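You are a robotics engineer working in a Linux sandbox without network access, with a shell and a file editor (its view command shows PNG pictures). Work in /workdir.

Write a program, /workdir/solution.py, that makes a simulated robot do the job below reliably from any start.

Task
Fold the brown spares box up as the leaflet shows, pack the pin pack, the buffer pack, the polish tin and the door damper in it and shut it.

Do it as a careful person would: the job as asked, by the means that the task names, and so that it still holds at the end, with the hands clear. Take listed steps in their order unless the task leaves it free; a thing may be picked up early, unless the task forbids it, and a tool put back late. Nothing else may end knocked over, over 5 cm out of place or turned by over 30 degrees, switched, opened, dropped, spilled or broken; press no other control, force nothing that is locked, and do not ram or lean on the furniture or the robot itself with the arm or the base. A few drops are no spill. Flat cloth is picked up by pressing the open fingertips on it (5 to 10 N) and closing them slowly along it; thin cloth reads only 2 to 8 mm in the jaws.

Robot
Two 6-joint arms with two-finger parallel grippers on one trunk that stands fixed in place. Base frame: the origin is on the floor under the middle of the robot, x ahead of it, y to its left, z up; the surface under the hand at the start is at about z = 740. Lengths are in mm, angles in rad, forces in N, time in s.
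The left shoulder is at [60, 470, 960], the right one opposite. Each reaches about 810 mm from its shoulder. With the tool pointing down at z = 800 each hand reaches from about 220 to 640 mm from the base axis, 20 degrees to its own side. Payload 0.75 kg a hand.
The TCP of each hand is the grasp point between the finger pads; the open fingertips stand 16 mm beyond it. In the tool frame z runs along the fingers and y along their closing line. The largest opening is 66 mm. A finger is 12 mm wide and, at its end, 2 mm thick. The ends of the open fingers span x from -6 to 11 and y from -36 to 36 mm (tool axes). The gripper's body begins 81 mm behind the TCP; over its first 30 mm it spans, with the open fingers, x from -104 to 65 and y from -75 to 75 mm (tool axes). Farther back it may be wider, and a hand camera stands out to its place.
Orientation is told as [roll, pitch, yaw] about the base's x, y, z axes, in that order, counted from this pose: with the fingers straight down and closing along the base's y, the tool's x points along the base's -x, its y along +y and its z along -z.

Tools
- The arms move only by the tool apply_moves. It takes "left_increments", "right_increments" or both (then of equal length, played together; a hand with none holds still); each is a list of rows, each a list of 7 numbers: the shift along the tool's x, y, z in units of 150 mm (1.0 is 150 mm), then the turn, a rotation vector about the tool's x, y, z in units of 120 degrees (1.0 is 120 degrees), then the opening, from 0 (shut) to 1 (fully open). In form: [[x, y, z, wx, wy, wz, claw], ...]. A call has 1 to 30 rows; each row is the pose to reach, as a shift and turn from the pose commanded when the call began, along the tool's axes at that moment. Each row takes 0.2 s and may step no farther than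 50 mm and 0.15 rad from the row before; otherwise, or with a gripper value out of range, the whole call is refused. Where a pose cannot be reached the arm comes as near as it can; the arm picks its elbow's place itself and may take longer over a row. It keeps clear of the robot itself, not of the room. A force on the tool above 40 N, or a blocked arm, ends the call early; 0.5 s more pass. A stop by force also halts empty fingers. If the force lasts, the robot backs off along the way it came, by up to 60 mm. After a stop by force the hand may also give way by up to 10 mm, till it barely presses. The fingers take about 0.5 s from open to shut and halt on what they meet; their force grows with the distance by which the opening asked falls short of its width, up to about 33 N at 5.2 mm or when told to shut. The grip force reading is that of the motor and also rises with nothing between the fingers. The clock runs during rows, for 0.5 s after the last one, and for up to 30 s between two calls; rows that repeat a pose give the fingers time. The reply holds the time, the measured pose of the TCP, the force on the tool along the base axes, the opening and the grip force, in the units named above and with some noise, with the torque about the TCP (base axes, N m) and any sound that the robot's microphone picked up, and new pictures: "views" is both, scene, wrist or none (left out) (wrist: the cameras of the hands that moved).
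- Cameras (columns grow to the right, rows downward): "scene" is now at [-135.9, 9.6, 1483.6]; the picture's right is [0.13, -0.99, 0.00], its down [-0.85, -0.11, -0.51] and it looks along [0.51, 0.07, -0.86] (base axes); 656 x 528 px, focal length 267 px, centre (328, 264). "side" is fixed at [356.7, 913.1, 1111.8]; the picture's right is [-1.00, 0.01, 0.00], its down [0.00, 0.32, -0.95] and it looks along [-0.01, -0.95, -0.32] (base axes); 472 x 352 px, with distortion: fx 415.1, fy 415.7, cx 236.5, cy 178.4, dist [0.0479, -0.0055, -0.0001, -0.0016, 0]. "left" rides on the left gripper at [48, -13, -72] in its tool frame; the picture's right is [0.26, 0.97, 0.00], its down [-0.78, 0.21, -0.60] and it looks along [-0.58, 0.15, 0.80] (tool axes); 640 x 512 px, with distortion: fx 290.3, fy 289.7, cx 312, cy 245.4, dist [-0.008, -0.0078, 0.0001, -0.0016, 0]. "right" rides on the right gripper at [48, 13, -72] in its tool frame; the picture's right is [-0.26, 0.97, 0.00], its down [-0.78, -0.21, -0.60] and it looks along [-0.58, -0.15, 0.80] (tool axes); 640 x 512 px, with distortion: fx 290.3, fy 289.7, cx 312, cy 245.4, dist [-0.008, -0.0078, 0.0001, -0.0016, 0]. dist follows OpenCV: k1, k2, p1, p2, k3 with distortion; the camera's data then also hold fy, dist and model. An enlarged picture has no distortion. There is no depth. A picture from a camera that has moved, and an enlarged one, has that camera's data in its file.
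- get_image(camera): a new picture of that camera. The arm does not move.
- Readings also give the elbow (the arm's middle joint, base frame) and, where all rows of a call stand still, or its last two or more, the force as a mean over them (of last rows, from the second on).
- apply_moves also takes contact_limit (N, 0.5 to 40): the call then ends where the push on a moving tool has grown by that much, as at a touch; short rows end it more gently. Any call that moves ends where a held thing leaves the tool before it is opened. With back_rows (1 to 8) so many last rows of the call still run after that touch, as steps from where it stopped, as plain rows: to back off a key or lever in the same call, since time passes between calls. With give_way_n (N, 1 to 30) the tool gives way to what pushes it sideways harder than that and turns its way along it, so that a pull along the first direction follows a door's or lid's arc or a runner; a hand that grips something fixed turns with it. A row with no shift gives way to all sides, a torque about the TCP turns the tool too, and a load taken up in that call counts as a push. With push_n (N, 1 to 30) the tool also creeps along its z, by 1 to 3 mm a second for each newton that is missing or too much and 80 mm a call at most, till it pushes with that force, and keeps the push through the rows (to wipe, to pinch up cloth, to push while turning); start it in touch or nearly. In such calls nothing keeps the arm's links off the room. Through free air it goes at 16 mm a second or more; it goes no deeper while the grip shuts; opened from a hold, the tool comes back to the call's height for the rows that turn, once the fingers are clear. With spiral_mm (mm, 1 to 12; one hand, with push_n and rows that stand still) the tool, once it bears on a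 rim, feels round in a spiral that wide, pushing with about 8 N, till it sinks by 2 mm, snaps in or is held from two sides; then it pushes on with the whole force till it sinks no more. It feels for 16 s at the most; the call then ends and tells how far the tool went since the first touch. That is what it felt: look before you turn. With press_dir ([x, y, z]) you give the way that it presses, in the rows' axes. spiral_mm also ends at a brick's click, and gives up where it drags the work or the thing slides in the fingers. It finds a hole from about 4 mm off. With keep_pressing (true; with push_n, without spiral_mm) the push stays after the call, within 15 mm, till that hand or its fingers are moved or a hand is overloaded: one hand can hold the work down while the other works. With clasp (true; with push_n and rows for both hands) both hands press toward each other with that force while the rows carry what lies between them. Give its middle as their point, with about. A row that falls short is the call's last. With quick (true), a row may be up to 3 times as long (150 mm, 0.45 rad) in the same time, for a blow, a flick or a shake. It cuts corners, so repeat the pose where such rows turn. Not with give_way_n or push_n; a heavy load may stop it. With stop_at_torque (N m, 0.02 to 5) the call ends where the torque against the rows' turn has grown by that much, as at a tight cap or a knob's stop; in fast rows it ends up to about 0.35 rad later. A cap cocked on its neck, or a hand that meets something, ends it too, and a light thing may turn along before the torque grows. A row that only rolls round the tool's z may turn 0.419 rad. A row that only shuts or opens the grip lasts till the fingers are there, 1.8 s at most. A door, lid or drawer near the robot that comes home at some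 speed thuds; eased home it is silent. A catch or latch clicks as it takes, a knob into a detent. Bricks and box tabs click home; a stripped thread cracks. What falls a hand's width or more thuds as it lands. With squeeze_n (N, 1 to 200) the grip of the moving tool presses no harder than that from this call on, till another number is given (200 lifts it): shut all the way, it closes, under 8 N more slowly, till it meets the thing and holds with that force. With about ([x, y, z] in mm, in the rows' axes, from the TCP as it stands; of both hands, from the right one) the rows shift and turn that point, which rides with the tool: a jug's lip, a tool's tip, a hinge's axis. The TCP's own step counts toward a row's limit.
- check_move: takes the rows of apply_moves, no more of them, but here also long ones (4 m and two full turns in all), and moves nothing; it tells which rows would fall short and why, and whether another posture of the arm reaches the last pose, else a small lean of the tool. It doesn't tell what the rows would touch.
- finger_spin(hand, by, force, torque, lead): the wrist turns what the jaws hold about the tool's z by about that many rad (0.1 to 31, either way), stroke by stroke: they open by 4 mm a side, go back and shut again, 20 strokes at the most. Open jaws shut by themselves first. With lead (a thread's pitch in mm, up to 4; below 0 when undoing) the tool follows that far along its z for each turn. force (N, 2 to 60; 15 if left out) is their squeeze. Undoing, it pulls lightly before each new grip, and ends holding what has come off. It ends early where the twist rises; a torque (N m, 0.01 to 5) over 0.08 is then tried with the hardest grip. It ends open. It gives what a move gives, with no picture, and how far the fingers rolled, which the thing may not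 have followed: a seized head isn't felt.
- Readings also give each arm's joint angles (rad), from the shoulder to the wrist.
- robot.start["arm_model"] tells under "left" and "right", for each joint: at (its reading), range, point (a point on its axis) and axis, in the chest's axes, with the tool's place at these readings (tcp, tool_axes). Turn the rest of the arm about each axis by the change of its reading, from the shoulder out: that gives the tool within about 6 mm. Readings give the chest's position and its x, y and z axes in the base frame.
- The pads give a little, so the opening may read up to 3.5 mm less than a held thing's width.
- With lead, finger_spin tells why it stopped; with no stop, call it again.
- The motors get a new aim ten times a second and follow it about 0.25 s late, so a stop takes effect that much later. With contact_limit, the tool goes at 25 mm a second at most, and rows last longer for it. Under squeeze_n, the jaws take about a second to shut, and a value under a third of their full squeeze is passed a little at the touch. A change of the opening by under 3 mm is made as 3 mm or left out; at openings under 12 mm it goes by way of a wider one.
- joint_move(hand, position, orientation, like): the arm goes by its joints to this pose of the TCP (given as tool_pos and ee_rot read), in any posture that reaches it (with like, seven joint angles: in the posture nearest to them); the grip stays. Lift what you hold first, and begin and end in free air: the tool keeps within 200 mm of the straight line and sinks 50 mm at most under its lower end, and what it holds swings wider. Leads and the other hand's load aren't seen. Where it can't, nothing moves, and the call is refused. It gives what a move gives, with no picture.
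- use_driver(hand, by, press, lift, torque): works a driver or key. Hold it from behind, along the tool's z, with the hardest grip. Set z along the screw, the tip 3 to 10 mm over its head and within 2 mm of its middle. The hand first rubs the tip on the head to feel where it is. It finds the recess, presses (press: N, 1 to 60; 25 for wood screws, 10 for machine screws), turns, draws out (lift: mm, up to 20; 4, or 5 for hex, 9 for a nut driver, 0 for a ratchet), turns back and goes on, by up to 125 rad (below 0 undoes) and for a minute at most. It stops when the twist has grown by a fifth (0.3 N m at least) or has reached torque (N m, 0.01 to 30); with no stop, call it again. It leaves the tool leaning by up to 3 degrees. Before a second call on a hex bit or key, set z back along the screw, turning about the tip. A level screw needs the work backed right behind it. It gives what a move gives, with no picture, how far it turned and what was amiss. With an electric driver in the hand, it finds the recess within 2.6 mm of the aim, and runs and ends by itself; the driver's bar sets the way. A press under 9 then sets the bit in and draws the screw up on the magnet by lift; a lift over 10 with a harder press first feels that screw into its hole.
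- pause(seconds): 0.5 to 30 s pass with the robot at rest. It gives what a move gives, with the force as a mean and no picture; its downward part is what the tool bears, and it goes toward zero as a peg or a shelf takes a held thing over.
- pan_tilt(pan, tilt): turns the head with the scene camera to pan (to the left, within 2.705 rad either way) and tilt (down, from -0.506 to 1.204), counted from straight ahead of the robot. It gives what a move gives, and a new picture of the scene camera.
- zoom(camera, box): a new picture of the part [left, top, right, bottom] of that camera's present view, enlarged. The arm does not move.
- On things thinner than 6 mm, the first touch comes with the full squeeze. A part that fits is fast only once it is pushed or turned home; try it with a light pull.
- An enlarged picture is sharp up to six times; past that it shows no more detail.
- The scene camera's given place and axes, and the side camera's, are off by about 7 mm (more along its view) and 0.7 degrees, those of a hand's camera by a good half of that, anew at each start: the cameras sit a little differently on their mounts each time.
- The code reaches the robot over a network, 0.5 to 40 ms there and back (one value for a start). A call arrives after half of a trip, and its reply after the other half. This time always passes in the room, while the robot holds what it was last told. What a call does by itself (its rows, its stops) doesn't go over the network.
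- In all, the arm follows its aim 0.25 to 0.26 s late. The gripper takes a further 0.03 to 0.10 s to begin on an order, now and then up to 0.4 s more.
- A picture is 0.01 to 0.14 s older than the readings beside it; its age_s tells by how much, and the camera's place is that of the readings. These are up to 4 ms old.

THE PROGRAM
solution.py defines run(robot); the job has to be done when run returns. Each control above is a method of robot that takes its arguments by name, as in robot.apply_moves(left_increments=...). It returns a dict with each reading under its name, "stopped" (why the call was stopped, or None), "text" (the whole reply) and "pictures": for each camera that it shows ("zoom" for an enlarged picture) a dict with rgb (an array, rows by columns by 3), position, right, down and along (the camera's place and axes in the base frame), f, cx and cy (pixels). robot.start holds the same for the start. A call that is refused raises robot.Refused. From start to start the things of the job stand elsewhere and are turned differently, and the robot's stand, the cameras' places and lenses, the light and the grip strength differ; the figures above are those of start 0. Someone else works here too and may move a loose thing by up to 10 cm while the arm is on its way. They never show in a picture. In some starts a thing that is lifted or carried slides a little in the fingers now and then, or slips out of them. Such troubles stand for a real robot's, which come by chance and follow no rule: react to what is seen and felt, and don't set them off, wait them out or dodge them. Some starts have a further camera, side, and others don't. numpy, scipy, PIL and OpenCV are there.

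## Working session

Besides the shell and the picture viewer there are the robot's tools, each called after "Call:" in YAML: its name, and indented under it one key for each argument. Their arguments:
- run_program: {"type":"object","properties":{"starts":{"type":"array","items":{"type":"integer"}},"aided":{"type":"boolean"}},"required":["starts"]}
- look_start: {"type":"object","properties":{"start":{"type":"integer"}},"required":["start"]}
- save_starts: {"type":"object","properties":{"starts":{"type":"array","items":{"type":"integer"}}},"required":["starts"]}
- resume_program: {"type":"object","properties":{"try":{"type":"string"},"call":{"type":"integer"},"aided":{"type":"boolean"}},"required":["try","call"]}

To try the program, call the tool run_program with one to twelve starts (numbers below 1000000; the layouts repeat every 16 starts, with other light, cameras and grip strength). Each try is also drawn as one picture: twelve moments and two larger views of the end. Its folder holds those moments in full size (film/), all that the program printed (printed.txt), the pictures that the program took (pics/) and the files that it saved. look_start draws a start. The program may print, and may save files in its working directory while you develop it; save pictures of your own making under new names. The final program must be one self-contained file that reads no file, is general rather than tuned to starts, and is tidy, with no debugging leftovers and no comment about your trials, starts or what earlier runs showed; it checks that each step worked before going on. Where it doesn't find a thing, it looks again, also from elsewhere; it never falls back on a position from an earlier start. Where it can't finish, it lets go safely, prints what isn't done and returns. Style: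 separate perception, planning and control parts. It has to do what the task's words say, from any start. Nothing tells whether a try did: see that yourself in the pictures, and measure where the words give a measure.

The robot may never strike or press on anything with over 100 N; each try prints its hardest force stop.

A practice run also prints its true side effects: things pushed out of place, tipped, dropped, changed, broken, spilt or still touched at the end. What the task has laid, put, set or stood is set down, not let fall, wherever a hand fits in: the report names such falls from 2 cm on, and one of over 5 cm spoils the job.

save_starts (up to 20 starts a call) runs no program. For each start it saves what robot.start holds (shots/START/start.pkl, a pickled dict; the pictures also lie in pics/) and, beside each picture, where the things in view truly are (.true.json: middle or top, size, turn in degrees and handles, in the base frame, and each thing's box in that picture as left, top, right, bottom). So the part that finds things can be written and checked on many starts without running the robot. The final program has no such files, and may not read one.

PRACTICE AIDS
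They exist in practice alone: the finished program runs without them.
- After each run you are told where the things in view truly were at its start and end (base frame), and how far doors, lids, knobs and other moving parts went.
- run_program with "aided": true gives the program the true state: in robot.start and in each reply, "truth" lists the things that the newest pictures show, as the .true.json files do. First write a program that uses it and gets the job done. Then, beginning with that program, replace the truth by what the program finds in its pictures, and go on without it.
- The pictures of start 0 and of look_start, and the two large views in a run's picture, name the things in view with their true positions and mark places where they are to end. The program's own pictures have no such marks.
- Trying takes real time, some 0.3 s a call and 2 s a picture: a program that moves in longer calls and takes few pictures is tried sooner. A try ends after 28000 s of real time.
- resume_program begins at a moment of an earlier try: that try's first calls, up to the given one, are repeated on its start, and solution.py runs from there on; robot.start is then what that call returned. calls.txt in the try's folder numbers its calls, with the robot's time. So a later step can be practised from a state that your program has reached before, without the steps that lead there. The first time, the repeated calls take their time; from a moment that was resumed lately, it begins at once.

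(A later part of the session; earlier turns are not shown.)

Call:
resume_program:
  try: "121_start261"
  call: 452

```text
start 261: the program ran to its end; ended at 1061 s after 124 calls; force stops 0; side effects: none; picture: runs/126_start261/film.png
truly, at the start (base frame, mm): brown spares box middle [416.0, -169.0, 741.0], turned -162.0 degrees; pin pack middle [567.0, 215.0, 750.0], turned -64.0 degrees; brown spares box inside top [416.0, -171.0, 743.0], turned -162.0 degrees; buffer pack middle [430.0, 109.0, 749.0], turned -111.0 degrees; polish tin middle [561.0, 129.0, 749.0], turned -4.0 degrees; door damper middle [598.0, 33.0, 748.0], turned -105.0 degrees; brown spares box front wall middle [383.0, -67.0, 741.0], turned to -0.0 degrees (shut 90.0, open 0.0); brown spares box right front ear middle [267.0, -104.0, 741.0], turned to -0.0 degrees (shut 90.0, open 0.0); brown spares box wall top middle [374.0, -39.0, 741.0], turned to -0.0 degrees (shut 90.0, open 0.0); brown spares box inner wall middle [366.0, -12.0, 741.0], turned to -0.0 degrees (shut 90.0, open 0.0); brown spares box right side middle [299.0, -206.0, 741.0], turned to 0.0 degrees (shut 90.0, open 0.0); brown spares box left front ear middle [499.0, -30.0, 741.0], turned to -0.0 degrees (shut 90.0, open 0.0); brown spares box left side middle [532.0, -132.0, 741.0], turned to 0.0 degrees (shut 90.0, open 0.0); brown spares box back wall middle [448.0, -271.0, 741.0], turned to -0.0 degrees (shut 90.0, open 0.0); brown spares box right back ear middle [332.0, -308.0, 741.0], turned to 0.0 degrees (shut 90.0, open 0.0); brown spares box left back ear middle [564.0, -234.0, 741.0], turned to 0.0 degrees (shut 90.0, open 0.0)
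truly, at the end (base frame, mm): brown spares box middle [369.0, 37.0, 741.0], turned 179.0 degrees; pin pack middle [404.0, 60.0, 753.0], turned -90.0 degrees; brown spares box inside top [369.0, 35.0, 743.0], turned 179.0 degrees; buffer pack middle [329.0, 59.0, 752.0], turned -90.0 degrees; polish tin middle [405.0, -5.0, 752.0], turned -64.0 degrees; door damper middle [669.0, 30.0, 748.0], turned -107.0 degrees; brown spares box lid flap middle [365.0, -218.0, 884.0], turned to 1.4 degrees (shut 90.0, open 0.0); brown spares box lid middle [366.0, -146.0, 818.0], turned to 11.5 degrees (shut 90.0, open 0.0); brown spares box right lid wing middle [255.0, -147.0, 821.0], turned to 0.1 degrees (shut 90.0, open 0.0); brown spares box left lid wing middle [478.0, -150.0, 821.0], turned to 0.1 degrees (shut 90.0, open 0.0); brown spares box wall top middle [370.0, 115.0, 793.0], turned to 83.8 degrees (shut 90.0, open 0.0); brown spares box front wall middle [370.0, 119.0, 767.0], turned to 89.5 degrees (shut 90.0, open 0.0); brown spares box inner wall middle [370.0, 112.0, 768.0], turned to 95.3 degrees (shut 90.0, open 0.0)
truly, parts that move: brown spares box front wall turns from 90 (shut) to 0 (open) degrees: -0 at the start, -0 to 89.5 on the way, 89.5 at the end; brown spares box right front ear turns from 90 (shut) to 0 (open) degrees: -0 at the start, -0 to -0 on the way, -0 at the end; brown spares box wall top turns from 90 (shut) to 0 (open) degrees: -0 at the start, -0 to 83.8 on the way, 83.8 at the end; brown spares box inner wall turns from 90 (shut) to 0 (open) degrees: -0 at the start, -0 to 95.3 on the way, 95.3 at the end; brown spares box right side turns from 90 (shut) to 0 (open) degrees: 0 at the start, 0 to 90 on the way, 90 at the end;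 brown spares box left front ear turns from 90 (shut) to 0 (open) degrees: -0 at the start, -0 to -0 on the way, -0 at the end; brown spares box left side turns from 90 (shut) to 0 (open) degrees: 0 at the start, 0 to 90 on the way, 90 at the end; brown spares box back wall turns from 90 (shut) to 0 (open) degrees: -0 at the start, -0 to 30.4 on the way, 30.4 at the end
   #422 see (366,40,180) BW 29 li 13 nbe 93 fbe 91
STEP 5 pack the things call 422 t 781
   #431 slid left [654.  50. 757.] [638.7 108.  757. ] tilt 48 tip [634.7 102.2 745.5] F [ 1.5 -5.5  2.7]
   #445 left hand out of reach, approached as far as the arm can: row 3 (row 3: the arm can't take that pose from this posture; short by 8.0 mm and 0.017 rad)
   #445 TROUBLE a hand fell short of its aim @ slide:1727 _crease:2296
   #452 TROUBLE the door damper is out of reach @ set_aside:1623
   #456 TROUBLE the door damper is out of reach @ set_aside:1623
   #460 carry l pin pack (562,220)->(403,62) tilt 0 roll 0
   #481 carry l buffer pack (426,217)->(329,64) tilt 0 roll 0
   #502 TROUBLE the door damper is out of reach @ set_aside:1623
   #506 TROUBLE the door damper is out of reach @ set_aside:1623
   #510 TROUBLE the door damper is out of reach @ set_aside:1623
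   #514 TROUBLE the door damper is out of reach @ set_aside:1623
   #518 TROUBLE the door damper is out of reach @ set_aside:1623
   #522 TROUBLE the door damper is out of reach @ set_aside:1623
   #526 TROUBLE the door damper is out of reach @ set_aside:1623
   #530 TROUBLE the door damper is out of reach @ set_aside:1623
   #534 TROUBLE the door damper is out of reach @ set_aside:1623
   #538 TROUBLE the door damper is out of reach @ set_aside:1623
FAILED 5 the door damper is out of reach
```

```bash
cd /workdir && ls && wc -l src/*.py && cat dev/build.sh
```

```text
dev
pics
runs
shots
solution.py
src
src_071
src_076
src_080
src_081
src_102
src_107
src_110
src_120
src_122
start0
state
   274 src/a_model.py
   449 src/b_sight.py
   288 src/c_control.py
   351 src/d_plan.py
   827 src/e_job.py
  2189 total
#!/bin/bash
# build.sh final | build.sh LAST [trace function names] [trace panel names,comma separated]
cd /workdir; cat src/[a-e]_*.py > solution.py
if [ "$1" != final ]; then cat dev/tail.py >> solution.py; echo "STATES='$STATES'.split(); SPLIT=${SPLIT:-1}; TRACE_V=${TV:--100}; LOUD=${LOUD:-0}; LAST=${1:-7}; TRACE='$2'.split(); TRACE_PANELS=[n for n in '$3'.split(',') if n]" >> solution.py; echo "HOOK = r'''$HOOK'''" >> solution.py; fi
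python3 -c "import ast;ast.parse(open('solution.py').read())" && wc -l solution.py
```

```bash
cd /workdir && diff -r src_122 src
```

```text
diff -r src_122/a_model.py src/a_model.py
61a62,65
> def bearing(v):
>     return np.degrees(np.arctan2(v[1], v[0]))
> 
> 
158c162
<         self.yaw = np.degrees(np.arctan2(R[1, 0], R[0, 0]))
---
>         self.yaw = bearing(R[:, 0])
270c274
<         return Thing(self.kind, vec(*self.p[:2], TABLE), np.degrees(np.arctan2(self.R[1, 0], self.R[0, 0])))
---
>         return Thing(self.kind, vec(*self.p[:2], TABLE), bearing(self.R[:, 0]))
diff -r src_122/d_plan.py src/d_plan.py
180c180
<         awkward = abs(wrap(held.yaw - np.degrees(np.arctan2(*(thing.p - arm.shoulder)[1::-1]))))
---
>         awkward = abs(wrap(held.yaw - bearing(thing.p - arm.shoulder)))
213c213
<         yield Thing(thing.kind, p, np.degrees(np.arctan2(*(p - arm.shoulder)[1::-1])))
---
>         yield Thing(thing.kind, p, bearing(p - arm.shoulder))
272,274c272,274
<     """The hand, its fingertips' way and its axes for drawing a thing by its top to within reach."""
<     ends = thing.shape(thing.kind.length - 28, 0) + Z * thing.kind.height
<     card, bodies = PLAN.distance(footprint(box)), [other.body() for other in others]
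---
>     """The hand, its way and its axes for drawing a thing to within reach; lengthwise, so that it does not roll."""
>     top, bodies = thing.p + Z * thing.kind.height, [other.body() for other in others]
>     free = np.minimum(PLAN.distance(footprint(box)), room.to_standing + 10)
276,283c276,285
<     for length, tilt, by, arm in product((60, 30), range(15, 58, 3), (0, 15, -15, 30, -30), arms):
<         top = ends[np.argmin(np.linalg.norm(ends - arm.shoulder, axis=1))]
<         way = turn(Z, by) @ level(arm.shoulder - top)
<         R = frame(-way * tan(tilt) - Z, cross(way, Z))
<         poses, drawn = (top + Z * 70, top, top + way * length), thing._replace(p=thing.p + way * length).footprint()
<         if (card[PLAN.index(drawn)].min() > 12 and all(gap(drawn, body) > 8 for body in bodies)
<                 and all(workable(arm, room, p, R, 592) and not brushes(p, R, points) for p in poses)):
<             return arm, *poses[1:], R
---
>     for length, tilt, by, arm in product((60, 30), range(15, 58, 3), (0, 20, -20, 40, -40, 60, -60), arms):
>         inward = level(arm.shoulder - top)
>         way, R = turn(Z, by) @ inward * length, frame(-inward * tan(tilt) - Z, cross(inward, Z))
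>         drawn = thing._replace(p=thing.p + way).footprint()
>         if askew(thing, thing._replace(yaw=bearing(way))) > 35 or free[PLAN.index(drawn)].min() < 12:
>             continue
>         if (all(gap(drawn, body) > 8 for body in bodies)
>                 and all(workable(arm, room, p, R, 592) and not brushes(p, R, points)
>                         for p in (top + Z * 70, top, top + way))):
>             return arm, top, top + way, R
diff -r src_122/e_job.py src/e_job.py
426c426
<             now = np.degrees(np.arctan2(*cut.outer_finger(arm)[::-1])) % 360 + 1
---
>             now = bearing(cut.outer_finger(arm)) % 360 + 1
```

```bash
cd /workdir && sed -n 150,351p src/d_plan.py
```

```text
def gap(one, other):
    """The distance between two convex shapes on the table, below 0 where they overlap."""
    directions = np.array([polar(1, angle) for angle in range(0, 360, 5)]).T
    return np.max((one[:, :2] @ directions).min(0) - (other[:, :2] @ directions).max(0))


def tool_for(thing, pitch, roll=0):
    """Axes for holding a thing across its width."""
    return turn(Z, thing.yaw) @ turn(Y, pitch) @ turn(X, roll) @ DOWN


def grip_point(thing):
    return thing.p + Z * GRIP_HEIGHT


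def askew(thing, other):
    return 0 if thing.round else abs(wrap(2 * (other.yaw - thing.yaw))) / 2


def crowding(thing, obstacles):
    """By how much these shapes are in the way of the open fingers that take a thing across its width."""
    fingers = thing._replace(kind=thing.kind._replace(length=0)).shape(22, thing.kind.width + 46)
    return sum(max(0, 4 - gap(fingers, shape)) for shape in obstacles)


def grasps(arm, room, thing, obstacles):
    """The ways to take a thing, the best first: its heading in the hand, the pitch and the roll."""
    def cost(option):
        held, pitch, roll = option
        awkward = abs(wrap(held.yaw - bearing(thing.p - arm.shoulder)))
        return abs(pitch) + 2.5 * abs(roll) + 2 * askew(thing, held) + 3 * crowding(held, obstacles) + awkward / 60

    turned = [held for by in range(0, 360, 15) if askew(thing, held := thing._replace(yaw=thing.yaw + by)) < 31]
    for held, pitch, roll in sorted(product(turned, range(-36, 37, 6), [0] if thing.round else range(-30, 31, 6)),
                                    key=cost):
        if workable(arm, room, grip_point(thing), tool_for(held, pitch, roll), 592):
            yield held, pitch, roll


def plan_carry(arm, room, thing, obstacles, places, steepest):
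    """The tool's axes for taking a thing and for setting it at one of the places, and that place; or None."""
    for held, pitch, roll in grasps(arm, room, thing, obstacles):
        if max(abs(pitch), 2 * abs(roll), 2 * askew(thing, held)) > steepest + 1:
            continue
        take = tool_for(held, pitch, roll)
        for place in places:
            turns = [place._replace(yaw=place.yaw + by) for by in (0, 180)]
            for laid in sorted(turns, key=lambda option: abs(wrap(option.yaw - held.yaw))):
                if all(workable(arm, room, grip_point(laid) + Z * up, tool_for(laid, pitch), 592) for up in (0, 75)):
                    return take, tool_for(laid, pitch), laid
    return None


def places_aside(arm, room, thing, others, needed):
    """Free places on the table, away from the work, where this hand easily takes the thing again."""
    apart = np.hypot(PLAN.x - arm.shoulder[0], PLAN.y - arm.shoulder[1])
    crowd = np.minimum(PLAN.distance(PLAN.cover([other.footprint() for other in others])), 70)
    clear = PLAN.distance(needed) > max(45, thing.kind.span / 2 + 15)
    good = (clear & (room.to_rim > 45) & (room.to_standing > 90) & (crowd > 48)
            & (PLAN.x > 295) & (apart < 560) & ((PLAN.y > 215) if arm.side > 0 else (PLAN.y < -500)))
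    cost = np.linalg.norm(PLAN.points - thing.p, axis=2) - 6 * crowd
    for p in PLAN.points[good][np.argsort(cost[good])][:200:40]:
        yield Thing(thing.kind, p, bearing(p - arm.shoulder))


def carry_way(arm, box, kind, goal, R, depth):
    """Aims that take what reaches so deep below the fingertips to above the goal, no higher than need be."""
    over_box, low = headroom(box), 34 + depth

    def floor(p):
        return max(over_box(p) - GRIP_HEIGHT + depth, TABLE + low)

    def raised(p):
        return vec(*p[:2], floor(p))

    lifted = copy(arm)
    lifted.aim = arm.aim._replace(p=arm.within_reach(raised(arm.aim.p), arm.aim.R))
    lift = [Aim(p) for p in np.linspace(arm.aim.p, lifted.aim.p, 4)[1:]]
    u, v, _ = box.local(goal)
    if not (within_walls(box, goal) and box.local(arm.aim.p)[1] < -110):
        return lift + lifted.route(raised(goal), R, floor=floor)
    # Straight over the front wall and down behind it, so that it passes over nothing that is packed.
    behind = min(v, kind.length / 2 - 60)
    return [*lift, *lifted.route(raised(box.at(u, -135)), R, floor=floor), Aim(raised(box.at(u, behind))),
            Aim(box.at(u, min(v, behind + 15), low)), Aim(box.at(u, v, low))]


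def closer_views(arm, room, near):
    """Poses from which a hand's camera sees what lies near a point from several sides."""
    for shift in (-70, 0, 70):
        point = near + Z * 100 + cross(Z, level(near - arm.shoulder)) * shift
        R = stance(arm, [point], level(near - arm.shoulder), 0)
        if workable(arm, room, point, R, 592):
            yield point, R


def plan_nudge(room, box, tumbled, obstacles):
    """A fingertip's way to free room and its push: from behind a thing that leans, else on its top."""
    kind, p, R = tumbled
    to_card = PLAN.distance(PLAN.cover([box.corners(name) for name in PANELS if name != "base"]))
    free = np.minimum.reduce([room.to_rim, to_card, PLAN.distance(PLAN.cover(obstacles))]).clip(0, 40)
    leans = 0.3 < abs(R[2, 2]) < 0.88

    def behind(way):
        return p - way * (np.max((p - tumbled.body()) @ way) + 7)

    def merit(way):
        ahead = np.mean([free[PLAN.index(p + way * d)] for d in (15, 30, 45, 60)])
        if leans:
            return ahead + 4 * min(10, *to_card[PLAN.index(np.linspace(behind(way), p + way * 25, 9))])
        return ahead + 12 * abs(way @ R[:, 2])

    way = max((turn(Z, angle) @ X for angle in range(0, 360, 15)), key=merit)
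    if leans:
        return behind(way), p + way * 25, 0
    height = np.min(vec(kind.length, kind.width, kind.height) / 2 / np.maximum(np.abs(R[2]), 0.01))
    top = p + Z * height + way * max(0, 9 - to_card[PLAN.index(p)])
    return top, top + way * 40, 7


def plan_draw(arms, room, box, thing, others):
    """The hand, its way and its axes for drawing a thing to within reach; lengthwise, so that it does not roll."""
    top, bodies = thing.p + Z * thing.kind.height, [other.body() for other in others]
    free = np.minimum(PLAN.distance(footprint(box)), room.to_standing + 10)
    points = np.vstack([box.edges()[0], *bodies])
    for length, tilt, by, arm in product((60, 30), range(15, 58, 3), (0, 20, -20, 40, -40, 60, -60), arms):
        inward = level(arm.shoulder - top)
        way, R = turn(Z, by) @ inward * length, frame(-inward * tan(tilt) - Z, cross(inward, Z))
        drawn = thing._replace(p=thing.p + way).footprint()
        if askew(thing, thing._replace(yaw=bearing(way))) > 35 or free[PLAN.index(drawn)].min() < 12:
            continue
        if (all(gap(drawn, body) > 8 for body in bodies)
                and all(workable(arm, room, p, R, 592) and not brushes(p, R, points)
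                        for p in (top + Z * 70, top, top + way))):
            return arm, top, top + way, R
    return None


def within_walls(box, p):
    u, v, _ = box.local(p)
    return box.locked and abs(u) < 96 and abs(v) < 78


def lies_inside(box, thing):
    """Whether a thing lies in the box, clear of where the wings and the flap come down."""
    u, v, _ = np.array([box.local(p) for p in thing.shape(thing.kind.length, thing.kind.width)]).T
    return np.abs(u).max() < 84 and v.min() > -67 and v.max() < 78


def places_inside(box, thing, others):
    """The thing's own place in the box or, if another thing is in the way, the nearest free ones."""
    u0, v0, heading = thing.kind.place
    options = [(u0, v0, heading), *product(range(-42, 43, 14), range(-34, 43, 15), (0, 90))]
    places = [Thing(thing.kind, box.at(u, v, CARD), box.yaw + 90 + by)
              for u, v, by in sorted(options, key=lambda option: np.hypot(option[0] - u0, option[1] - v0))]
    return [place for place in places if lies_inside(box, place)
            and all(gap(place.footprint(), other.footprint()) > 2 for other in others)][:1]


class Section:
    """The upright plane across a hinge, in which d runs outward from the hinge and z up from the table."""

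    def __init__(self, origin, outward, closing):
        self.origin, self.n = origin, outward
        self.outer = np.sign(outward @ closing)
        self.slant = self.twist = ZERO

    def axes(self, lean):
        return frame(self.slant - Z - self.n * tan(lean), (self.n + self.twist) * self.outer)

    def slanted(self, arm, d, lean):
        """Slants the tool along the hinge: a little to leave the other hand room, and as far as it takes to reach d."""
        along = cross(Z, self.n)
        along *= np.sign(along @ (self.origin - arm.shoulder))
        self.slant = along * tan(least_tilt(arm, [self.origin + self.n * d],
                                            lambda tilt: frame(along * tan(tilt) - Z - self.n * tan(lean),
                                                               self.n * self.outer), 8))
        return self

    def cornerwise(self):
        """With the slanted tool turned so that a fingertip's lowest corner leads; a higher one slips off an edge."""
        cut = copy(self)
        cut.twist = -unit(self.slant) * tan(11)
        return cut

    def aim(self, d, z, lean, w=OPEN, push=(0, 0), finger=1):
        """Puts the outer finger (1), the inner one (-1) or the point between them (0) at d and z."""
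        R = self.axes(lean)
        p = self.origin + self.n * d + Z * z - R[:, 1] * self.outer * finger * w / 2
        return Aim(p, R, w, self.n * push[0] + Z * push[1])

    def line(self, d):
        """Points on the table, along the hinge and so far from it."""
        return self.origin + self.n * d + np.outer(range(-20, 21, 5), cross(Z, self.n))

    def place(self, p):
        return vec((p - self.origin) @ self.n, p[2] - self.origin[2])

    def outer_finger(self, arm):
        p, R = arm.pose()
        return self.place(p + R[:, 1] * self.outer * arm.width / 2)
```

```bash
cd /workdir && grep -n "def " src/e_job.py && cat dev/hook_261.py dev/hook_draw.py
```

```text
27:    def __init__(self, robot):
35:    def steps(self):
45:    def persist(self, done, action, *changed, tries=3):
59:    def angle(self, name):
64:    def travel(self, aims):
68:    def withdraw(self):
80:    def park(self, arms):
91:    def look(self, *changed):
99:    def view_from(self, arm, p, R, w=OPEN):
104:    def press(self, arm, point, R, force):
111:    def touch_down(self, points, force):
119:    def survey(self):
129:    def take_bearings(self, pan, tilt):
153:    def find(self, wanted=()):
173:    def others(self, name):
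176:    def obstacles(self, name):
181:    def hemmed_in(self, name):
186:    def packed(self, name):
189:    def loose(self):
195:    def bring(self, station):
216:    def drag(self, goal):
233:    def tow(self, goal):
237:        def axes(end, tilt):
252:    def set_aside(self, name, needed):
264:    def carry(self, arm, name, take, lay, place):
291:    def take_hold(self, arm, name, point, R):
300:    def arrive(self, arm):
305:    def convey(self, arm, kind, goal, R, depth):
318:    def recover(self, name, near):
332:    def inspect(self, name, near):
348:    def nudge(self, name, tumbled):
357:    def slide(self, arm, start, end, R, force):
369:    def lean_on(self, holder, push):
373:    def catch_edge(self, arm, holder, cut, length, lean, push):
384:    def ease_off(self, arm, holder):
388:    def raise_panel(self, arm, holder, cut, angle, length, lean, pushes):
412:    def crease(self, name, cut, length, top, seconds, leans=(6, 6)):
417:        def arc(angle, w, push=0.0):
438:    def fold_sides(self):
444:    def fold_side(self, side):
452:    def fold_ears(self):
457:    def ear_aims(self, arm, side):
463:        def axes(tilt):
469:    def fold_ear(self, side, end):
493:    def fold_front(self):
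499:    def lock_front_wall(self):
505:    def hold_base(self):
512:    def raise_front_wall(self):
518:    def roll_front_wall(self):
537:    def bend_wall_top(self, cut):
548:    def straddle_front_wall(self, cut):
558:    def roll_inner_wall(self, way):
566:    def pinch_inner_wall(self, cut):
581:    def ease_tabs_in(self):
589:    def seat_tabs(self):
601:    def fold_back(self):
604:    def raise_back_wall(self):
619:    def swing_up(self, cut, length, radius, top, rest):
633:    def pack(self):
650:    def turn_of(self, name):
654:    def left_takes(self, name):
658:    def pack_one(self, name):
671:    def fold_lid(self):
678:    def hold_lid(self, u, v, toward, least):
694:    def fold_flap(self):
700:    def fold_wing(self, side):
710:    def lid_angle(self):
713:    def is_shut(self):
716:    def shut(self):
720:    def press_lid(self):
727:    def let_go_of_lid(self):
734:    def hold_front(self):
741:    def shut_lid(self):
752:    def flatten_lid(self):
764:    def raise_lid(self, cut):
778:    def close_lid(self, cut):
782:        def on_lid(back, lid, along, off, w=0):
786:        def astride(lid, push):
789:        def on_flap(flap):
814:def run(robot):
job.hands.adrift = True
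for a in job.hands.both: a.sent = a.q; a.claw = min(OPEN, a.width); a.rebase()
job.box = job.box.placed(369, 37, 179); job.look({"back wall": 60, "lid": 40})
exec(open('/workdir/dev/hook_261.py').read(), globals(), locals())
def experiment(job):
    job.find(KINDS); H = job.hands; n = 'door damper'; thing = job.things[n]; others = job.others(n)
    def tr():
        job.sight.zoom([thing.p]); t = SPY.truth[n]; return t['centre'], t['yaw'], t.get('tilt')
    print('head', thing.p, thing.yaw, 'truth', *tr())
    arm, top, end, R = plan_draw(H.both, job.room, job.box, thing, others); way = end - top
    print('plan', top, end, np.degrees(np.arccos(-R[2, 2])))
    for back, up in ((60, 0), (40, 25), (20, 25)):
        pic = job.view_from(arm, top - R[:, 2] * back + Z * up, R, OPEN); seen, score = best_match(pic, job.room, thing.kind, thing.p, (60, 60), others)
        print('hand', back, up, seen.p, seen.yaw, '%.2f' % score, 'tip', arm.pose()[0])
    top = thing.p + Z * thing.kind.height
    H.move({arm: [Aim(top + Z * 14, R, 0)]}); job.arrive(arm); print('above', arm.pose()[0], arm.force, arm.q[1]); job.sight.from_hand(arm); print(*tr())
    job.touch_down({arm: top}, 7); print('down', arm.pose()[0], arm.force, arm.q[1], arm.sent[1]); job.sight.from_hand(arm); print(*tr())
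    for k in range(3):
        H.move({arm: [Aim(arm.aim.p + way / 3, F=7 * (level(way) / 2 - Z))]}, step=5, rest=1); print('drag', arm.pose()[0], arm.force, *tr()); job.sight.from_hand(arm)
    job.withdraw(); print(*tr())
experiment(job)
```

```bash
cd /workdir && sed -n 24,368p src/e_job.py; sed -n 630,670p src/e_job.py; sed -n 810,830p src/e_job.py
```

```text
class Job:
    """The steps of the job, and what is known of the table."""

    def __init__(self, robot):
        self.robot = robot
        self.hands = Hands(robot)
        self.left, self.right = self.hands.both
        self.sight = Sight(self.hands)
        self.box = self.room = None
        self.things, self.fallen = {}, set()

    def steps(self):
        return [("find the blank and the things", self.survey),
                ("fold the sides up", self.fold_sides),
                ("fold the ears in", self.fold_ears),
                ("roll the front wall in", self.fold_front),
                ("fold the back wall up", self.fold_back),
                ("pack the things", self.pack),
                ("fold the flap and the wings in", self.fold_lid),
                ("shut the lid", self.shut)]

    def persist(self, done, action, *changed, tries=3):
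        """Repeats an action until a new look shows that it has worked."""
        reason = "it did not work"
        for _ in range(tries):
            if done():
                return
            try:
                action()
            except Trouble as trouble:
                reason = str(trouble)
            self.look(*changed)
        if not done():
            raise Trouble(reason)

    def angle(self, name):
        return self.box.angles[name]

    # Moving about

    def travel(self, aims):
        floor = headroom(self.box) if self.box else lambda p: 0
        self.hands.move({arm: arm.route(*aim[:3], floor) for arm, aim in aims.items()}, step=45, swing=0.14)

    def withdraw(self):
        """Takes both hands out of the camera's way; one after the other, if they hinder each other."""
        hands = self.hands
        for arms in (hands.both, [self.right], [self.left], hands.both, [self.left], [self.right], hands.both):
            try:
                self.park(arms)
            except Trouble:
                continue
            if len(arms) == 2:
                return hands.resync()
        raise Trouble("the hands cannot be taken clear")

    def park(self, arms):
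        hands = self.hands
        hands.relax(*arms)
        holding = {arm: [Aim(w=min(OPEN, arm.width + 14))] for arm in arms if arm.claw < arm.width - 1.5}
        if holding:
            hands.move(holding, rest=2)
        if len(arms) == 1:
            hands.move({arm: [Aim(arm.aim.p + vec(0, 15 * arm.side, 15))] for arm in arms})
        hands.rise(*arms)
        self.travel({arm: Aim(vec(330, 470 * arm.side, TABLE + 260), DOWN) for arm in arms})

    def look(self, *changed):
        """Withdraws the hands and finds the box again; what lies in it has moved along."""
        self.withdraw()
        before, box = self.box, self.sight.follow(self.box, *changed)
        self.things |= {name: thing._replace(p=box.at(*before.local(thing.p)), yaw=thing.yaw + box.yaw - before.yaw)
                        for name, thing in self.things.items() if within_walls(before, thing.p)}
        self.box = box

    def view_from(self, arm, p, R, w=OPEN):
        self.travel({arm: Aim(p, R, w)})
        self.hands.move({arm: [Aim()]}, rest=1)
        return self.sight.from_hand(arm)

    def press(self, arm, point, R, force):
        """Holds the card down with the shut fingertips."""
        self.travel({arm: Aim(point + Z * 70, R, 0)})
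        self.sight.confirm(self.box)
        self.hands.move({arm: [Aim(point + Z * 12)]})
        self.touch_down({arm: point}, force)

    def touch_down(self, points, force):
        self.hands.settle(*points, within=2)
        self.hands.move({arm: [Aim(p), Aim(F=-4 * Z)] for arm, p in points.items()}, step=4, rest=2)
        for arm in points:
            self.hands.bear(arm, force)

    # Looking round

    def survey(self):
        self.withdraw()
        for pan, tilt in ((0, 0.95), (0, 0.95), (0.25, 1.05), (-0.25, 1.05)):
            try:
                return self.take_bearings(pan, tilt)
            except Trouble as trouble:
                reason = str(trouble)
                self.withdraw()
        raise Trouble(reason)

    def take_bearings(self, pan, tilt):
        """Uses the flat blank as a target that ties both arms and all cameras together."""
        sight = self.sight
        sight.turn_head(pan, tilt)
        before = sight.search(FLAT.placed(400, -60, 180))
        sight.register(before, before)
        views = []
        for arm in self.hands.both:
            for p, R in viewpoints(arm, before.at(0, 60)):
                self.travel({arm: Aim(p, R, OPEN)})
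                self.hands.move({arm: [Aim()]}, rest=1)
                picture = sight.snapshot(arm)
                views.append((arm, arm.q, picture))
            sight.balance(arm.name, [picture for taker, _, picture in views if taker is arm])
            self.withdraw()
        sight.confirm(before)
        errors, blank = calibrate(views, before)
        sight.register(blank, before)
        for arm in self.hands.both:
            arm.errors = errors[arm.name]
            arm.rebase()
        self.box, self.room = blank, Room(sight.table(), blank)
        self.find(KINDS)

    def find(self, wanted=()):
        """Brings the things' places up to date, and searches with the hands for a wanted one that is hidden."""
        seen = find_things(self.sight.table(), self.room)
        if any(name not in seen for name in wanted):
            seen |= find_things(self.sight.close_up(self.box, ["base"], 70), self.room)
        for arm in self.hands.both:
            if all(name in seen for name in wanted):
                break
            for p, R in lookouts(arm, self.room):
                seen = find_things(self.view_from(arm, p, R), self.room, least_white=1.2) | seen
                if all(name in seen for name in wanted):
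                    break
            self.withdraw()
        self.things |= seen
        for name in wanted:
            if name not in self.things:
                raise Trouble(f"the {name} is not to be seen")
            if name not in seen:
                self.recover(name, self.things[name].p)

    def others(self, name):
        return [thing for other, thing in self.things.items() if other != name]

    def obstacles(self, name):
        """The shapes of the other things and of the walls."""
        walls = ("near side", "far side", "front wall", "inner wall") if self.box.locked else ()
        return [other.footprint() for other in self.others(name)] + [self.box.corners(wall) for wall in walls]

    def hemmed_in(self, name):
        thing = self.things[name]
        turns = range(0, 180, 15) if thing.round else [thing.yaw]
        return min(crowding(thing._replace(yaw=yaw), self.obstacles(name)) for yaw in turns) > 12

    def packed(self, name):
        return self.box.locked and name not in self.fallen and lies_inside(self.box, self.things[name])

    def loose(self):
        """The things that are not in the box."""
        return {name: thing for name, thing in self.things.items() if not within_walls(self.box, thing.p)}

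    # Moving the box and the things

    def bring(self, station):
        """Clears the way and brings the box to where the hands can do a step."""
        for _ in range(9):
            goal = station_goal(self.box, self.room, STATIONS[station])
            needed = needed_area(self.box, goal or self.box)
            if self.loose():
                self.find()
            in_the_way = [name for name, thing in self.loose().items()
                          if (needed & PLAN.cover([thing.footprint()])).any()]
            if not goal and not in_the_way:
                return self.box
            with suppress(Trouble):
                if in_the_way:
                    self.set_aside(min(in_the_way, key=self.hemmed_in), needed)
                elif self.box.locked:
                    self.tow(goal)
                else:
                    self.drag(goal)
            self.look()
        raise Trouble("the box could not be brought within reach")

    def drag(self, goal):
        """Slides the blank under the fingertips of both hands."""
        box, force = self.box, 9
        stage, spots = plan_drag(self.hands.both, self.room, box, goal)
        starts = {arm: box.at(*spot, CARD / 2) for arm, (spot, _) in spots.items()}
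        self.travel({arm: Aim(starts[arm] + Z * 70, R, 0) for arm, (_, R) in spots.items()})
        self.sight.confirm(box)
        self.hands.move({arm: [Aim(p + Z * 12)] for arm, p in starts.items()})
        self.touch_down(starts, force)
        count = int(max(norm(stage.at(*spot) - box.at(*spot)) for spot, _ in spots.values()) / 8) + 2
        paths = {}
        for arm, (spot, _) in spots.items():
            way = [between(box, stage, share).at(*spot) - box.at(*spot) for share in np.linspace(0, 1, count)]
            paths[arm] = [Aim(arm.aim.p + shift, F=force * (0.55 * unit(step + 1e-6 * X) - Z))
                          for shift, step in zip(way, np.gradient(way, axis=0))]
        self.hands.move(paths, step=10, rest=2)

    def tow(self, goal):
        """Slides the box by its front wall."""
        hands, arm, box = self.hands, self.left, self.box

        def axes(end, tilt):
            return frame(-Z - end.U * tan(tilt), -end.V)

        tilt = max(least_tilt(arm, [end.at(0, -78.2, z) for z in (32, 90)], lambda tilt: axes(end, tilt))
                   for end in (box, goal))
        self.travel({arm: Aim(box.at(0, -78.2, 90), axes(box, tilt), 30)})
        self.sight.confirm(box)
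        hands.settle(arm, within=2)
        hands.move({arm: [Aim(box.at(0, -78.2, 34))]})
        hands.settle(arm, within=2)
        if not 4 < hands.grip(arm, FULL_GRIP) < 14:
            raise Trouble("the fingers missed the front wall")
        hands.move({arm: [Aim(goal.at(0, -78.2, 34), axes(goal, tilt))]}, step=14)
        hands.move({arm: [Aim(w=44)]}, rest=2)

    def set_aside(self, name, needed):
        thing, others = self.things[name], self.others(name)
        for arm in self.hands.both:
            plan = plan_carry(arm, self.room, thing, self.obstacles(name),
                              list(places_aside(arm, self.room, thing, others, needed)), 60)
            if plan:
                return self.carry(arm, name, *plan)
        plan = plan_draw(self.hands.both, self.room, self.box, thing, others)
        if not plan:
            raise Trouble(f"the {name} is out of reach")
        return self.slide(*plan, 7)

    def carry(self, arm, name, take, lay, place):
        """Takes a thing that lies flat and sets it down at a place."""
        hands, thing, others = self.hands, self.things[name], self.others(name)
        opening = min(OPEN, thing.kind.width + 24)
        picture = self.view_from(arm, arm.within_reach(thing.p + Z * 80, take), take, opening)
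        seen = (find_again(picture, self.room, thing, others)
                or find_again(self.sight.zoom([thing.p]), self.room, thing, others))
        if not seen:
            self.withdraw()
            self.find([name])
            if norm(self.things[name].p - thing.p) < 10:
                self.recover(name, thing.p)
            raise Trouble(f"the {name} has moved")
        take = turn(Z, seen.yaw - thing.yaw) @ take
        depth = Z * (GRIP_HEIGHT + max(0, abs(take[2, 1]) * opening / 2 - 4))
        try:
            self.take_hold(arm, name, seen.p + depth + Z * CARD * within_walls(self.box, seen.p), take)
            self.convey(arm, thing.kind, place.p + depth, lay, depth[2])
        except Trouble:
            self.fallen.add(name)
            self.recover(name, arm.pose()[0])
            raise
        hands.move({arm: [Aim(w=min(OPEN, arm.width + 10))]}, rest=3)
        self.things[name] = place
        self.fallen.discard(name)
        hands.rise(arm, height=TABLE + 85)

    def take_hold(self, arm, name, point, R):
        hands = self.hands
        hands.move({arm: [Aim(point + Z * 25, R)]})
        self.arrive(arm)
        hands.move({arm: [Aim(point)]}, step=10)
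        self.arrive(arm)
        if abs(hands.grip(arm, LIGHT_GRIP) - KINDS[name].width) > 9:
            raise Trouble(f"the fingers missed the {name}")

    def arrive(self, arm):
        if arm.pose()[0][2] > arm.aim.p[2] + 8:
            raise Trouble("something is in the way of the fingers")
        self.hands.settle(arm, within=1.5)

    def convey(self, arm, kind, goal, R, depth):
        """Carries what reaches so deep below the fingertips and rests it at the goal, or else wherever it is."""
        hands = self.hands
        try:
            hands.move({arm: carry_way(arm, self.box, kind, goal, R, depth)}, step=40, swing=0.14)
            hands.move({arm: [Aim(goal + Z * 8)]}, step=12)
            hands.settle(arm, within=1.5)
            hands.move({arm: [Aim(goal - Z * 1.5)]}, step=4, rest=1)
        except Trouble as trouble:
            if not isinstance(trouble, Slip):
                hands.move({arm: [Aim(vec(*arm.aim.p[:2], TABLE + depth))]}, step=8, contact_limit=12)
            raise

    def recover(self, name, near):
        """Finds a thing that has fallen near a point, and nudges it until it lies flat with room for the fingers."""
        for _ in range(6):
            self.look()
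            self.find()
            tumbled = self.inspect(name, near)
            self.things[name] = tumbled.seen_from_above()
            if tumbled.flat and not self.hemmed_in(name):
                return
            near = tumbled.p
            with suppress(Trouble):
                near = self.nudge(name, tumbled)
        raise Trouble(f"the {name} cannot be laid flat")

    def inspect(self, name, near):
        """How a thing lies, from the head and from several sides."""
        sight, kind, others = self.sight, KINDS[name], self.others(name)
        for reach in (80, 80, 400):
            guess, score = best_match(sight.table(), self.room, kind, near, (reach, reach), others)
            spot = vec(*(guess.p if score > 0.45 else near)[:2], TABLE + 25)
            arm = self.left if spot[1] > -60 else self.right
            pictures = [sight.zoom([spot - 70, spot + 70]),
                        *(self.view_from(arm, p, R) for p, R in closer_views(arm, self.room, spot))]
            self.withdraw()
            tumbled = (fit_flat(pictures, self.room, kind, spot, others)
                       or fit_tumbled(pictures, self.box, kind, spot, others))
            if tumbled:
                return tumbled
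        raise Trouble(f"the {name} is not to be seen")

    def nudge(self, name, tumbled):
        """Moves a thing along with a fingertip, so that it lies down if it stands or leans; tells where to."""
        arm = self.left if tumbled.p[1] > -60 else self.right
        start, end, force = plan_nudge(self.room, self.box, tumbled, self.obstacles(name))
        ahead, way = level(start - arm.shoulder), level(end - start)
        R = stance(arm, [start, end, start + Z * 70], ahead, 0, way * np.copysign(1, way @ cross(Z, ahead)))
        self.slide(arm, start, end, R, force)
        return end

    def slide(self, arm, start, end, R, force):
        """Moves the shut fingertips along a level way, while they press down with this force."""
        hands = self.hands
        self.travel({arm: Aim(arm.within_reach(vec(*start[:2], TABLE + 115), R), R, 0)})
        hands.move({arm: [Aim(start + Z * 2 * force)]})
        self.arrive(arm)
        if force:
            self.touch_down({arm: start}, force)
        hands.move({arm: [Aim(vec(*end[:2], arm.aim.p[2]), F=force * (level(end - start) / 2 - Z))]}, step=5, rest=1)

    # Folding


    # Packing

    def pack(self):
        self.find(KINDS)
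        reason, troubles = "it did not work", Counter()
        for _ in range(4 * len(KINDS)):
            waiting = [name for name in KINDS if not self.packed(name)]
            if not waiting:
                return
            chosen = min(waiting, key=lambda name: (troubles[name] // 3, self.turn_of(name)))
            try:
                self.pack_one(chosen)
            except Trouble as trouble:
                reason = str(trouble)
                troubles[chosen] += 1
            self.look()
            self.find(KINDS)
        raise Trouble(reason)

    def turn_of(self, name):
        """First what lies amiss in the box, then what the right hand has to take; the back row before the front."""
        return name in self.loose(), self.hemmed_in(name), self.left_takes(name), -KINDS[name].place[1]

    def left_takes(self, name):
        thing = self.things[name]
        return thing.p[1] > -20 or next(grasps(self.right, self.room, thing, []), None) is None

    def pack_one(self, name):
        arm = self.left if self.left_takes(name) else self.right
        box = self.bring(arm.name + " packs")
        thing = self.things[name]
        plan = plan_carry(arm, self.room, thing, self.obstacles(name), places_inside(box, thing, self.others(name)),
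                          24 if arm.side > 0 else 48)
        if plan:
            self.carry(arm, name, *plan)
        else:
            self.set_aside(name, needed_area(box, box))

    # The lid

        hands.move({arm: [cut.aim(10, 50, 8), cut.aim(10, 80, 8)]}, step=6)
        self.let_go_of_lid()


def run(robot):
    job = Job(robot)
    steps = job.steps()
    for number, (_, step) in enumerate(steps):
        try:
            step()
        except (Trouble, robot.Refused) as trouble:
            print(f"Stopped: {trouble}. Not done: {', '.join(name for name, _ in steps[number:])}.")
            try:
                job.withdraw()
            except (Trouble, robot.Refused):
                print("The hands could not be taken clear.")
            return
    print("The box is folded, packed and shut.")
```

```bash
cd /workdir && ls runs | tail -8; ls runs/126_start261 runs/126_start261/pics | head -40; cat runs/126_start261/printed.txt | tail -30
```

```text
122_start270
122_start271
122_start272
122_start273
123_start261
124_start261
125_start261
126_start261
runs/126_start261:
calls.txt
film
film.png
follow0422.pkl
follow0435.pkl
follow0450.pkl
follow0454.pkl
follow0458.pkl
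follow0479.pkl
follow0500.pkl
follow0504.pkl
follow0508.pkl
follow0512.pkl
follow0516.pkl
follow0520.pkl
follow0524.pkl
follow0528.pkl
follow0532.pkl
follow0536.pkl
follow0540.pkl
log.txt
pics
printed.txt
solution.py

runs/126_start261/pics:
511_zoom.json
511_zoom.png
512_zoom.json
512_zoom.png
513_zoom.json
513_zoom.png
525_zoom.json
525_zoom.png
526_zoom.json
526_zoom.png
527_zoom.json
527_zoom.png
540_zoom.json
   #422 see (366,40,180) BW 29 li 13 nbe 93 fbe 91
STEP 5 pack the things call 422 t 781
   #431 slid left [654.  50. 757.] [638.7 108.  757. ] tilt 48 tip [634.7 102.2 745.5] F [ 1.5 -5.5  2.7]
   #445 left hand out of reach, approached as far as the arm can: row 3 (row 3: the arm can't take that pose from this posture; short by 8.0 mm and 0.017 rad)
   #445 TROUBLE a hand fell short of its aim @ slide:1727 _crease:2296
   #452 TROUBLE the door damper is out of reach @ set_aside:1623
   #456 TROUBLE the door damper is out of reach @ set_aside:1623
   #460 carry l pin pack (562,220)->(403,62) tilt 0 roll 0
   #481 carry l buffer pack (426,217)->(329,64) tilt 0 roll 0
   #502 TROUBLE the door damper is out of reach @ set_aside:1623
   #506 TROUBLE the door damper is out of reach @ set_aside:1623
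   #510 TROUBLE the door damper is out of reach @ set_aside:1623
   #514 TROUBLE the door damper is out of reach @ set_aside:1623
   #518 TROUBLE the door damper is out of reach @ set_aside:1623
   #522 TROUBLE the door damper is out of reach @ set_aside:1623
   #526 TROUBLE the door damper is out of reach @ set_aside:1623
   #530 TROUBLE the door damper is out of reach @ set_aside:1623
   #534 TROUBLE the door damper is out of reach @ set_aside:1623
   #538 TROUBLE the door damper is out of reach @ set_aside:1623
FAILED 5 the door damper is out of reach
```

```bash
cd /workdir && cat runs/125_start261/printed.txt | tail -20; ls runs/125_start261/pics; grep -n "KINDS = " -A8 src/a_model.py; grep -n "def brushes" -B8 -A10 src/d_plan.py; grep -n "def workable" -A14 src/d_plan.py
```

```text
   #422 see (366,40,180) err(-2,3,1) BW 29 li 13 nbe 93 fbe 91
head [654.  50. 740.] 71 truth [657.0, 35.0, 748.0] -108.0 0
plan [657.9  61.3 757. ] [608.4  95.2 757. ] 45.00000000000001
hand 60 0 [655.  49. 740.] 71 1.05 tip [623.6  84.6 799.8]
hand 40 25 [656.  48. 740.] 71 1.04 tip [633.9  76.7 813.5]
hand 20 25 [655.  49. 740.] 71 1.07 tip [644.5  69.3 792.7]
above [653.9  49.4 770.3] [-6.1  6.2  1.9] 1.136
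[657.0, 35.0, 748.0] -108.0 0
down [657.4  49.6 761. ] [-3.5  2.5  9.5] 1.162 1.174467395438395
[658.0, 30.0, 748.0] -107.0 0
drag [635.7  64.  744.8] [ 8.8 -5.8 -0.5] [652.0, 34.0, 750.0] -110.0 90
drag [619.1  75.9 744.8] [ 6.9 -6.7 -1.2] [652.0, 34.0, 750.0] -110.0 90
drag [602.4  88.8 745.1] [ 6.5 -5.8 -1.6] [652.0, 34.0, 750.0] -110.0 90
[652.0, 34.0, 750.0] -110.0 90
END call 453 t 808 FW 90 top 84 IW 95 li 12 | pol(-38,45,12) pin(-200,-174,9) buf(-64,-172,8) doo(-285,6,10 T90)
511_zoom.json
511_zoom.png
512_zoom.json
512_zoom.png
513_zoom.json
513_zoom.png
516_left.json
516_left.png
519_left.json
519_left.png
522_left.json
522_left.png
525_left.json
525_left.png
526_zoom.json
526_zoom.png
528_left.json
528_left.png
529_zoom.json
529_zoom.png
531_zoom.json
531_zoom.png
532_left.json
532_left.png
534_zoom.json
534_zoom.png
535_left.json
535_left.png
537_zoom.json
537_zoom.png
538_left.json
538_left.png
542_zoom.json
542_zoom.png
543_zoom.json
543_zoom.png
544_zoom.json
544_zoom.png
545_zoom.json
545_zoom.png
546_zoom.json
546_zoom.png
235:KINDS = {"polish tin": Kind(47, 47, 19, 47, "red", 7, (-37, 41, 0)),
236-         "pin pack": Kind(62, 40, 20, 62, "blue", 20, (-37, -22, 0)),
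237-         "buffer pack": Kind(55, 36, 18, 55, "green", 18, (37, -24, 0)),
238-         "door damper": Kind(52, 20, 17, 86, "white", 0, (33, 36, 90))}
239-
240-
241-class Thing(namedtuple("Thing", "kind p yaw")):
242-    """One of the things to be packed, with the point under its middle and the heading of its long side."""
243-
32-    if not arm.reaches(p, R, reach) or np.any((hull[:, 0] < PLATE_EDGE) & (hull[:, 2] < PLATE_TOP)):
33-        return False
34-    if room and room.to_standing[PLAN.index(hull - np.outer(hull[:, 2] - TABLE, X / 4))].min() < 6:
35-        return False
36-    q = arm.posture(p, R)
37-    return bool(np.all((q > arm.chain.limits[0] + 0.15) & (q < arm.chain.limits[1] - 0.06)))
38-
39-
40:def brushes(p, R, points):
41-    """Whether a hand with shut fingers comes too near to any of the points."""
42-    return np.any(np.max((points - p) @ R @ HAND_FACES[:, :3].T + HAND_FACES[:, 3], axis=1) < 10)
43-
44-
45-def least_tilt(arm, points, axes, least=0):
46-    """The least tilt at which the tool, turned as axes(tilt) tells, reaches all the points."""
47-    for tilt in range(least, 50):
48-        if all(arm.reaches(p, axes(tilt)) for p in points):
49-            return tilt
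50-    raise Trouble(f"the {arm.name} hand does not reach the card")
29:def workable(arm, room, p, R, reach=REACH):
30-    """Whether the arm reaches a pose, with its hand clear of the robot's plate and of what stands on the table."""
31-    hull = p + HAND @ R.T
32-    if not arm.reaches(p, R, reach) or np.any((hull[:, 0] < PLATE_EDGE) & (hull[:, 2] < PLATE_TOP)):
33-        return False
34-    if room and room.to_standing[PLAN.index(hull - np.outer(hull[:, 2] - TABLE, X / 4))].min() < 6:
35-        return False
36-    q = arm.posture(p, R)
37-    return bool(np.all((q > arm.chain.limits[0] + 0.15) & (q < arm.chain.limits[1] - 0.06)))
38-
39-
40-def brushes(p, R, points):
41-    """Whether a hand with shut fingers comes too near to any of the points."""
42-    return np.any(np.max((points - p) @ R @ HAND_FACES[:, :3].T + HAND_FACES[:, 3], axis=1) < 10)
43-
```

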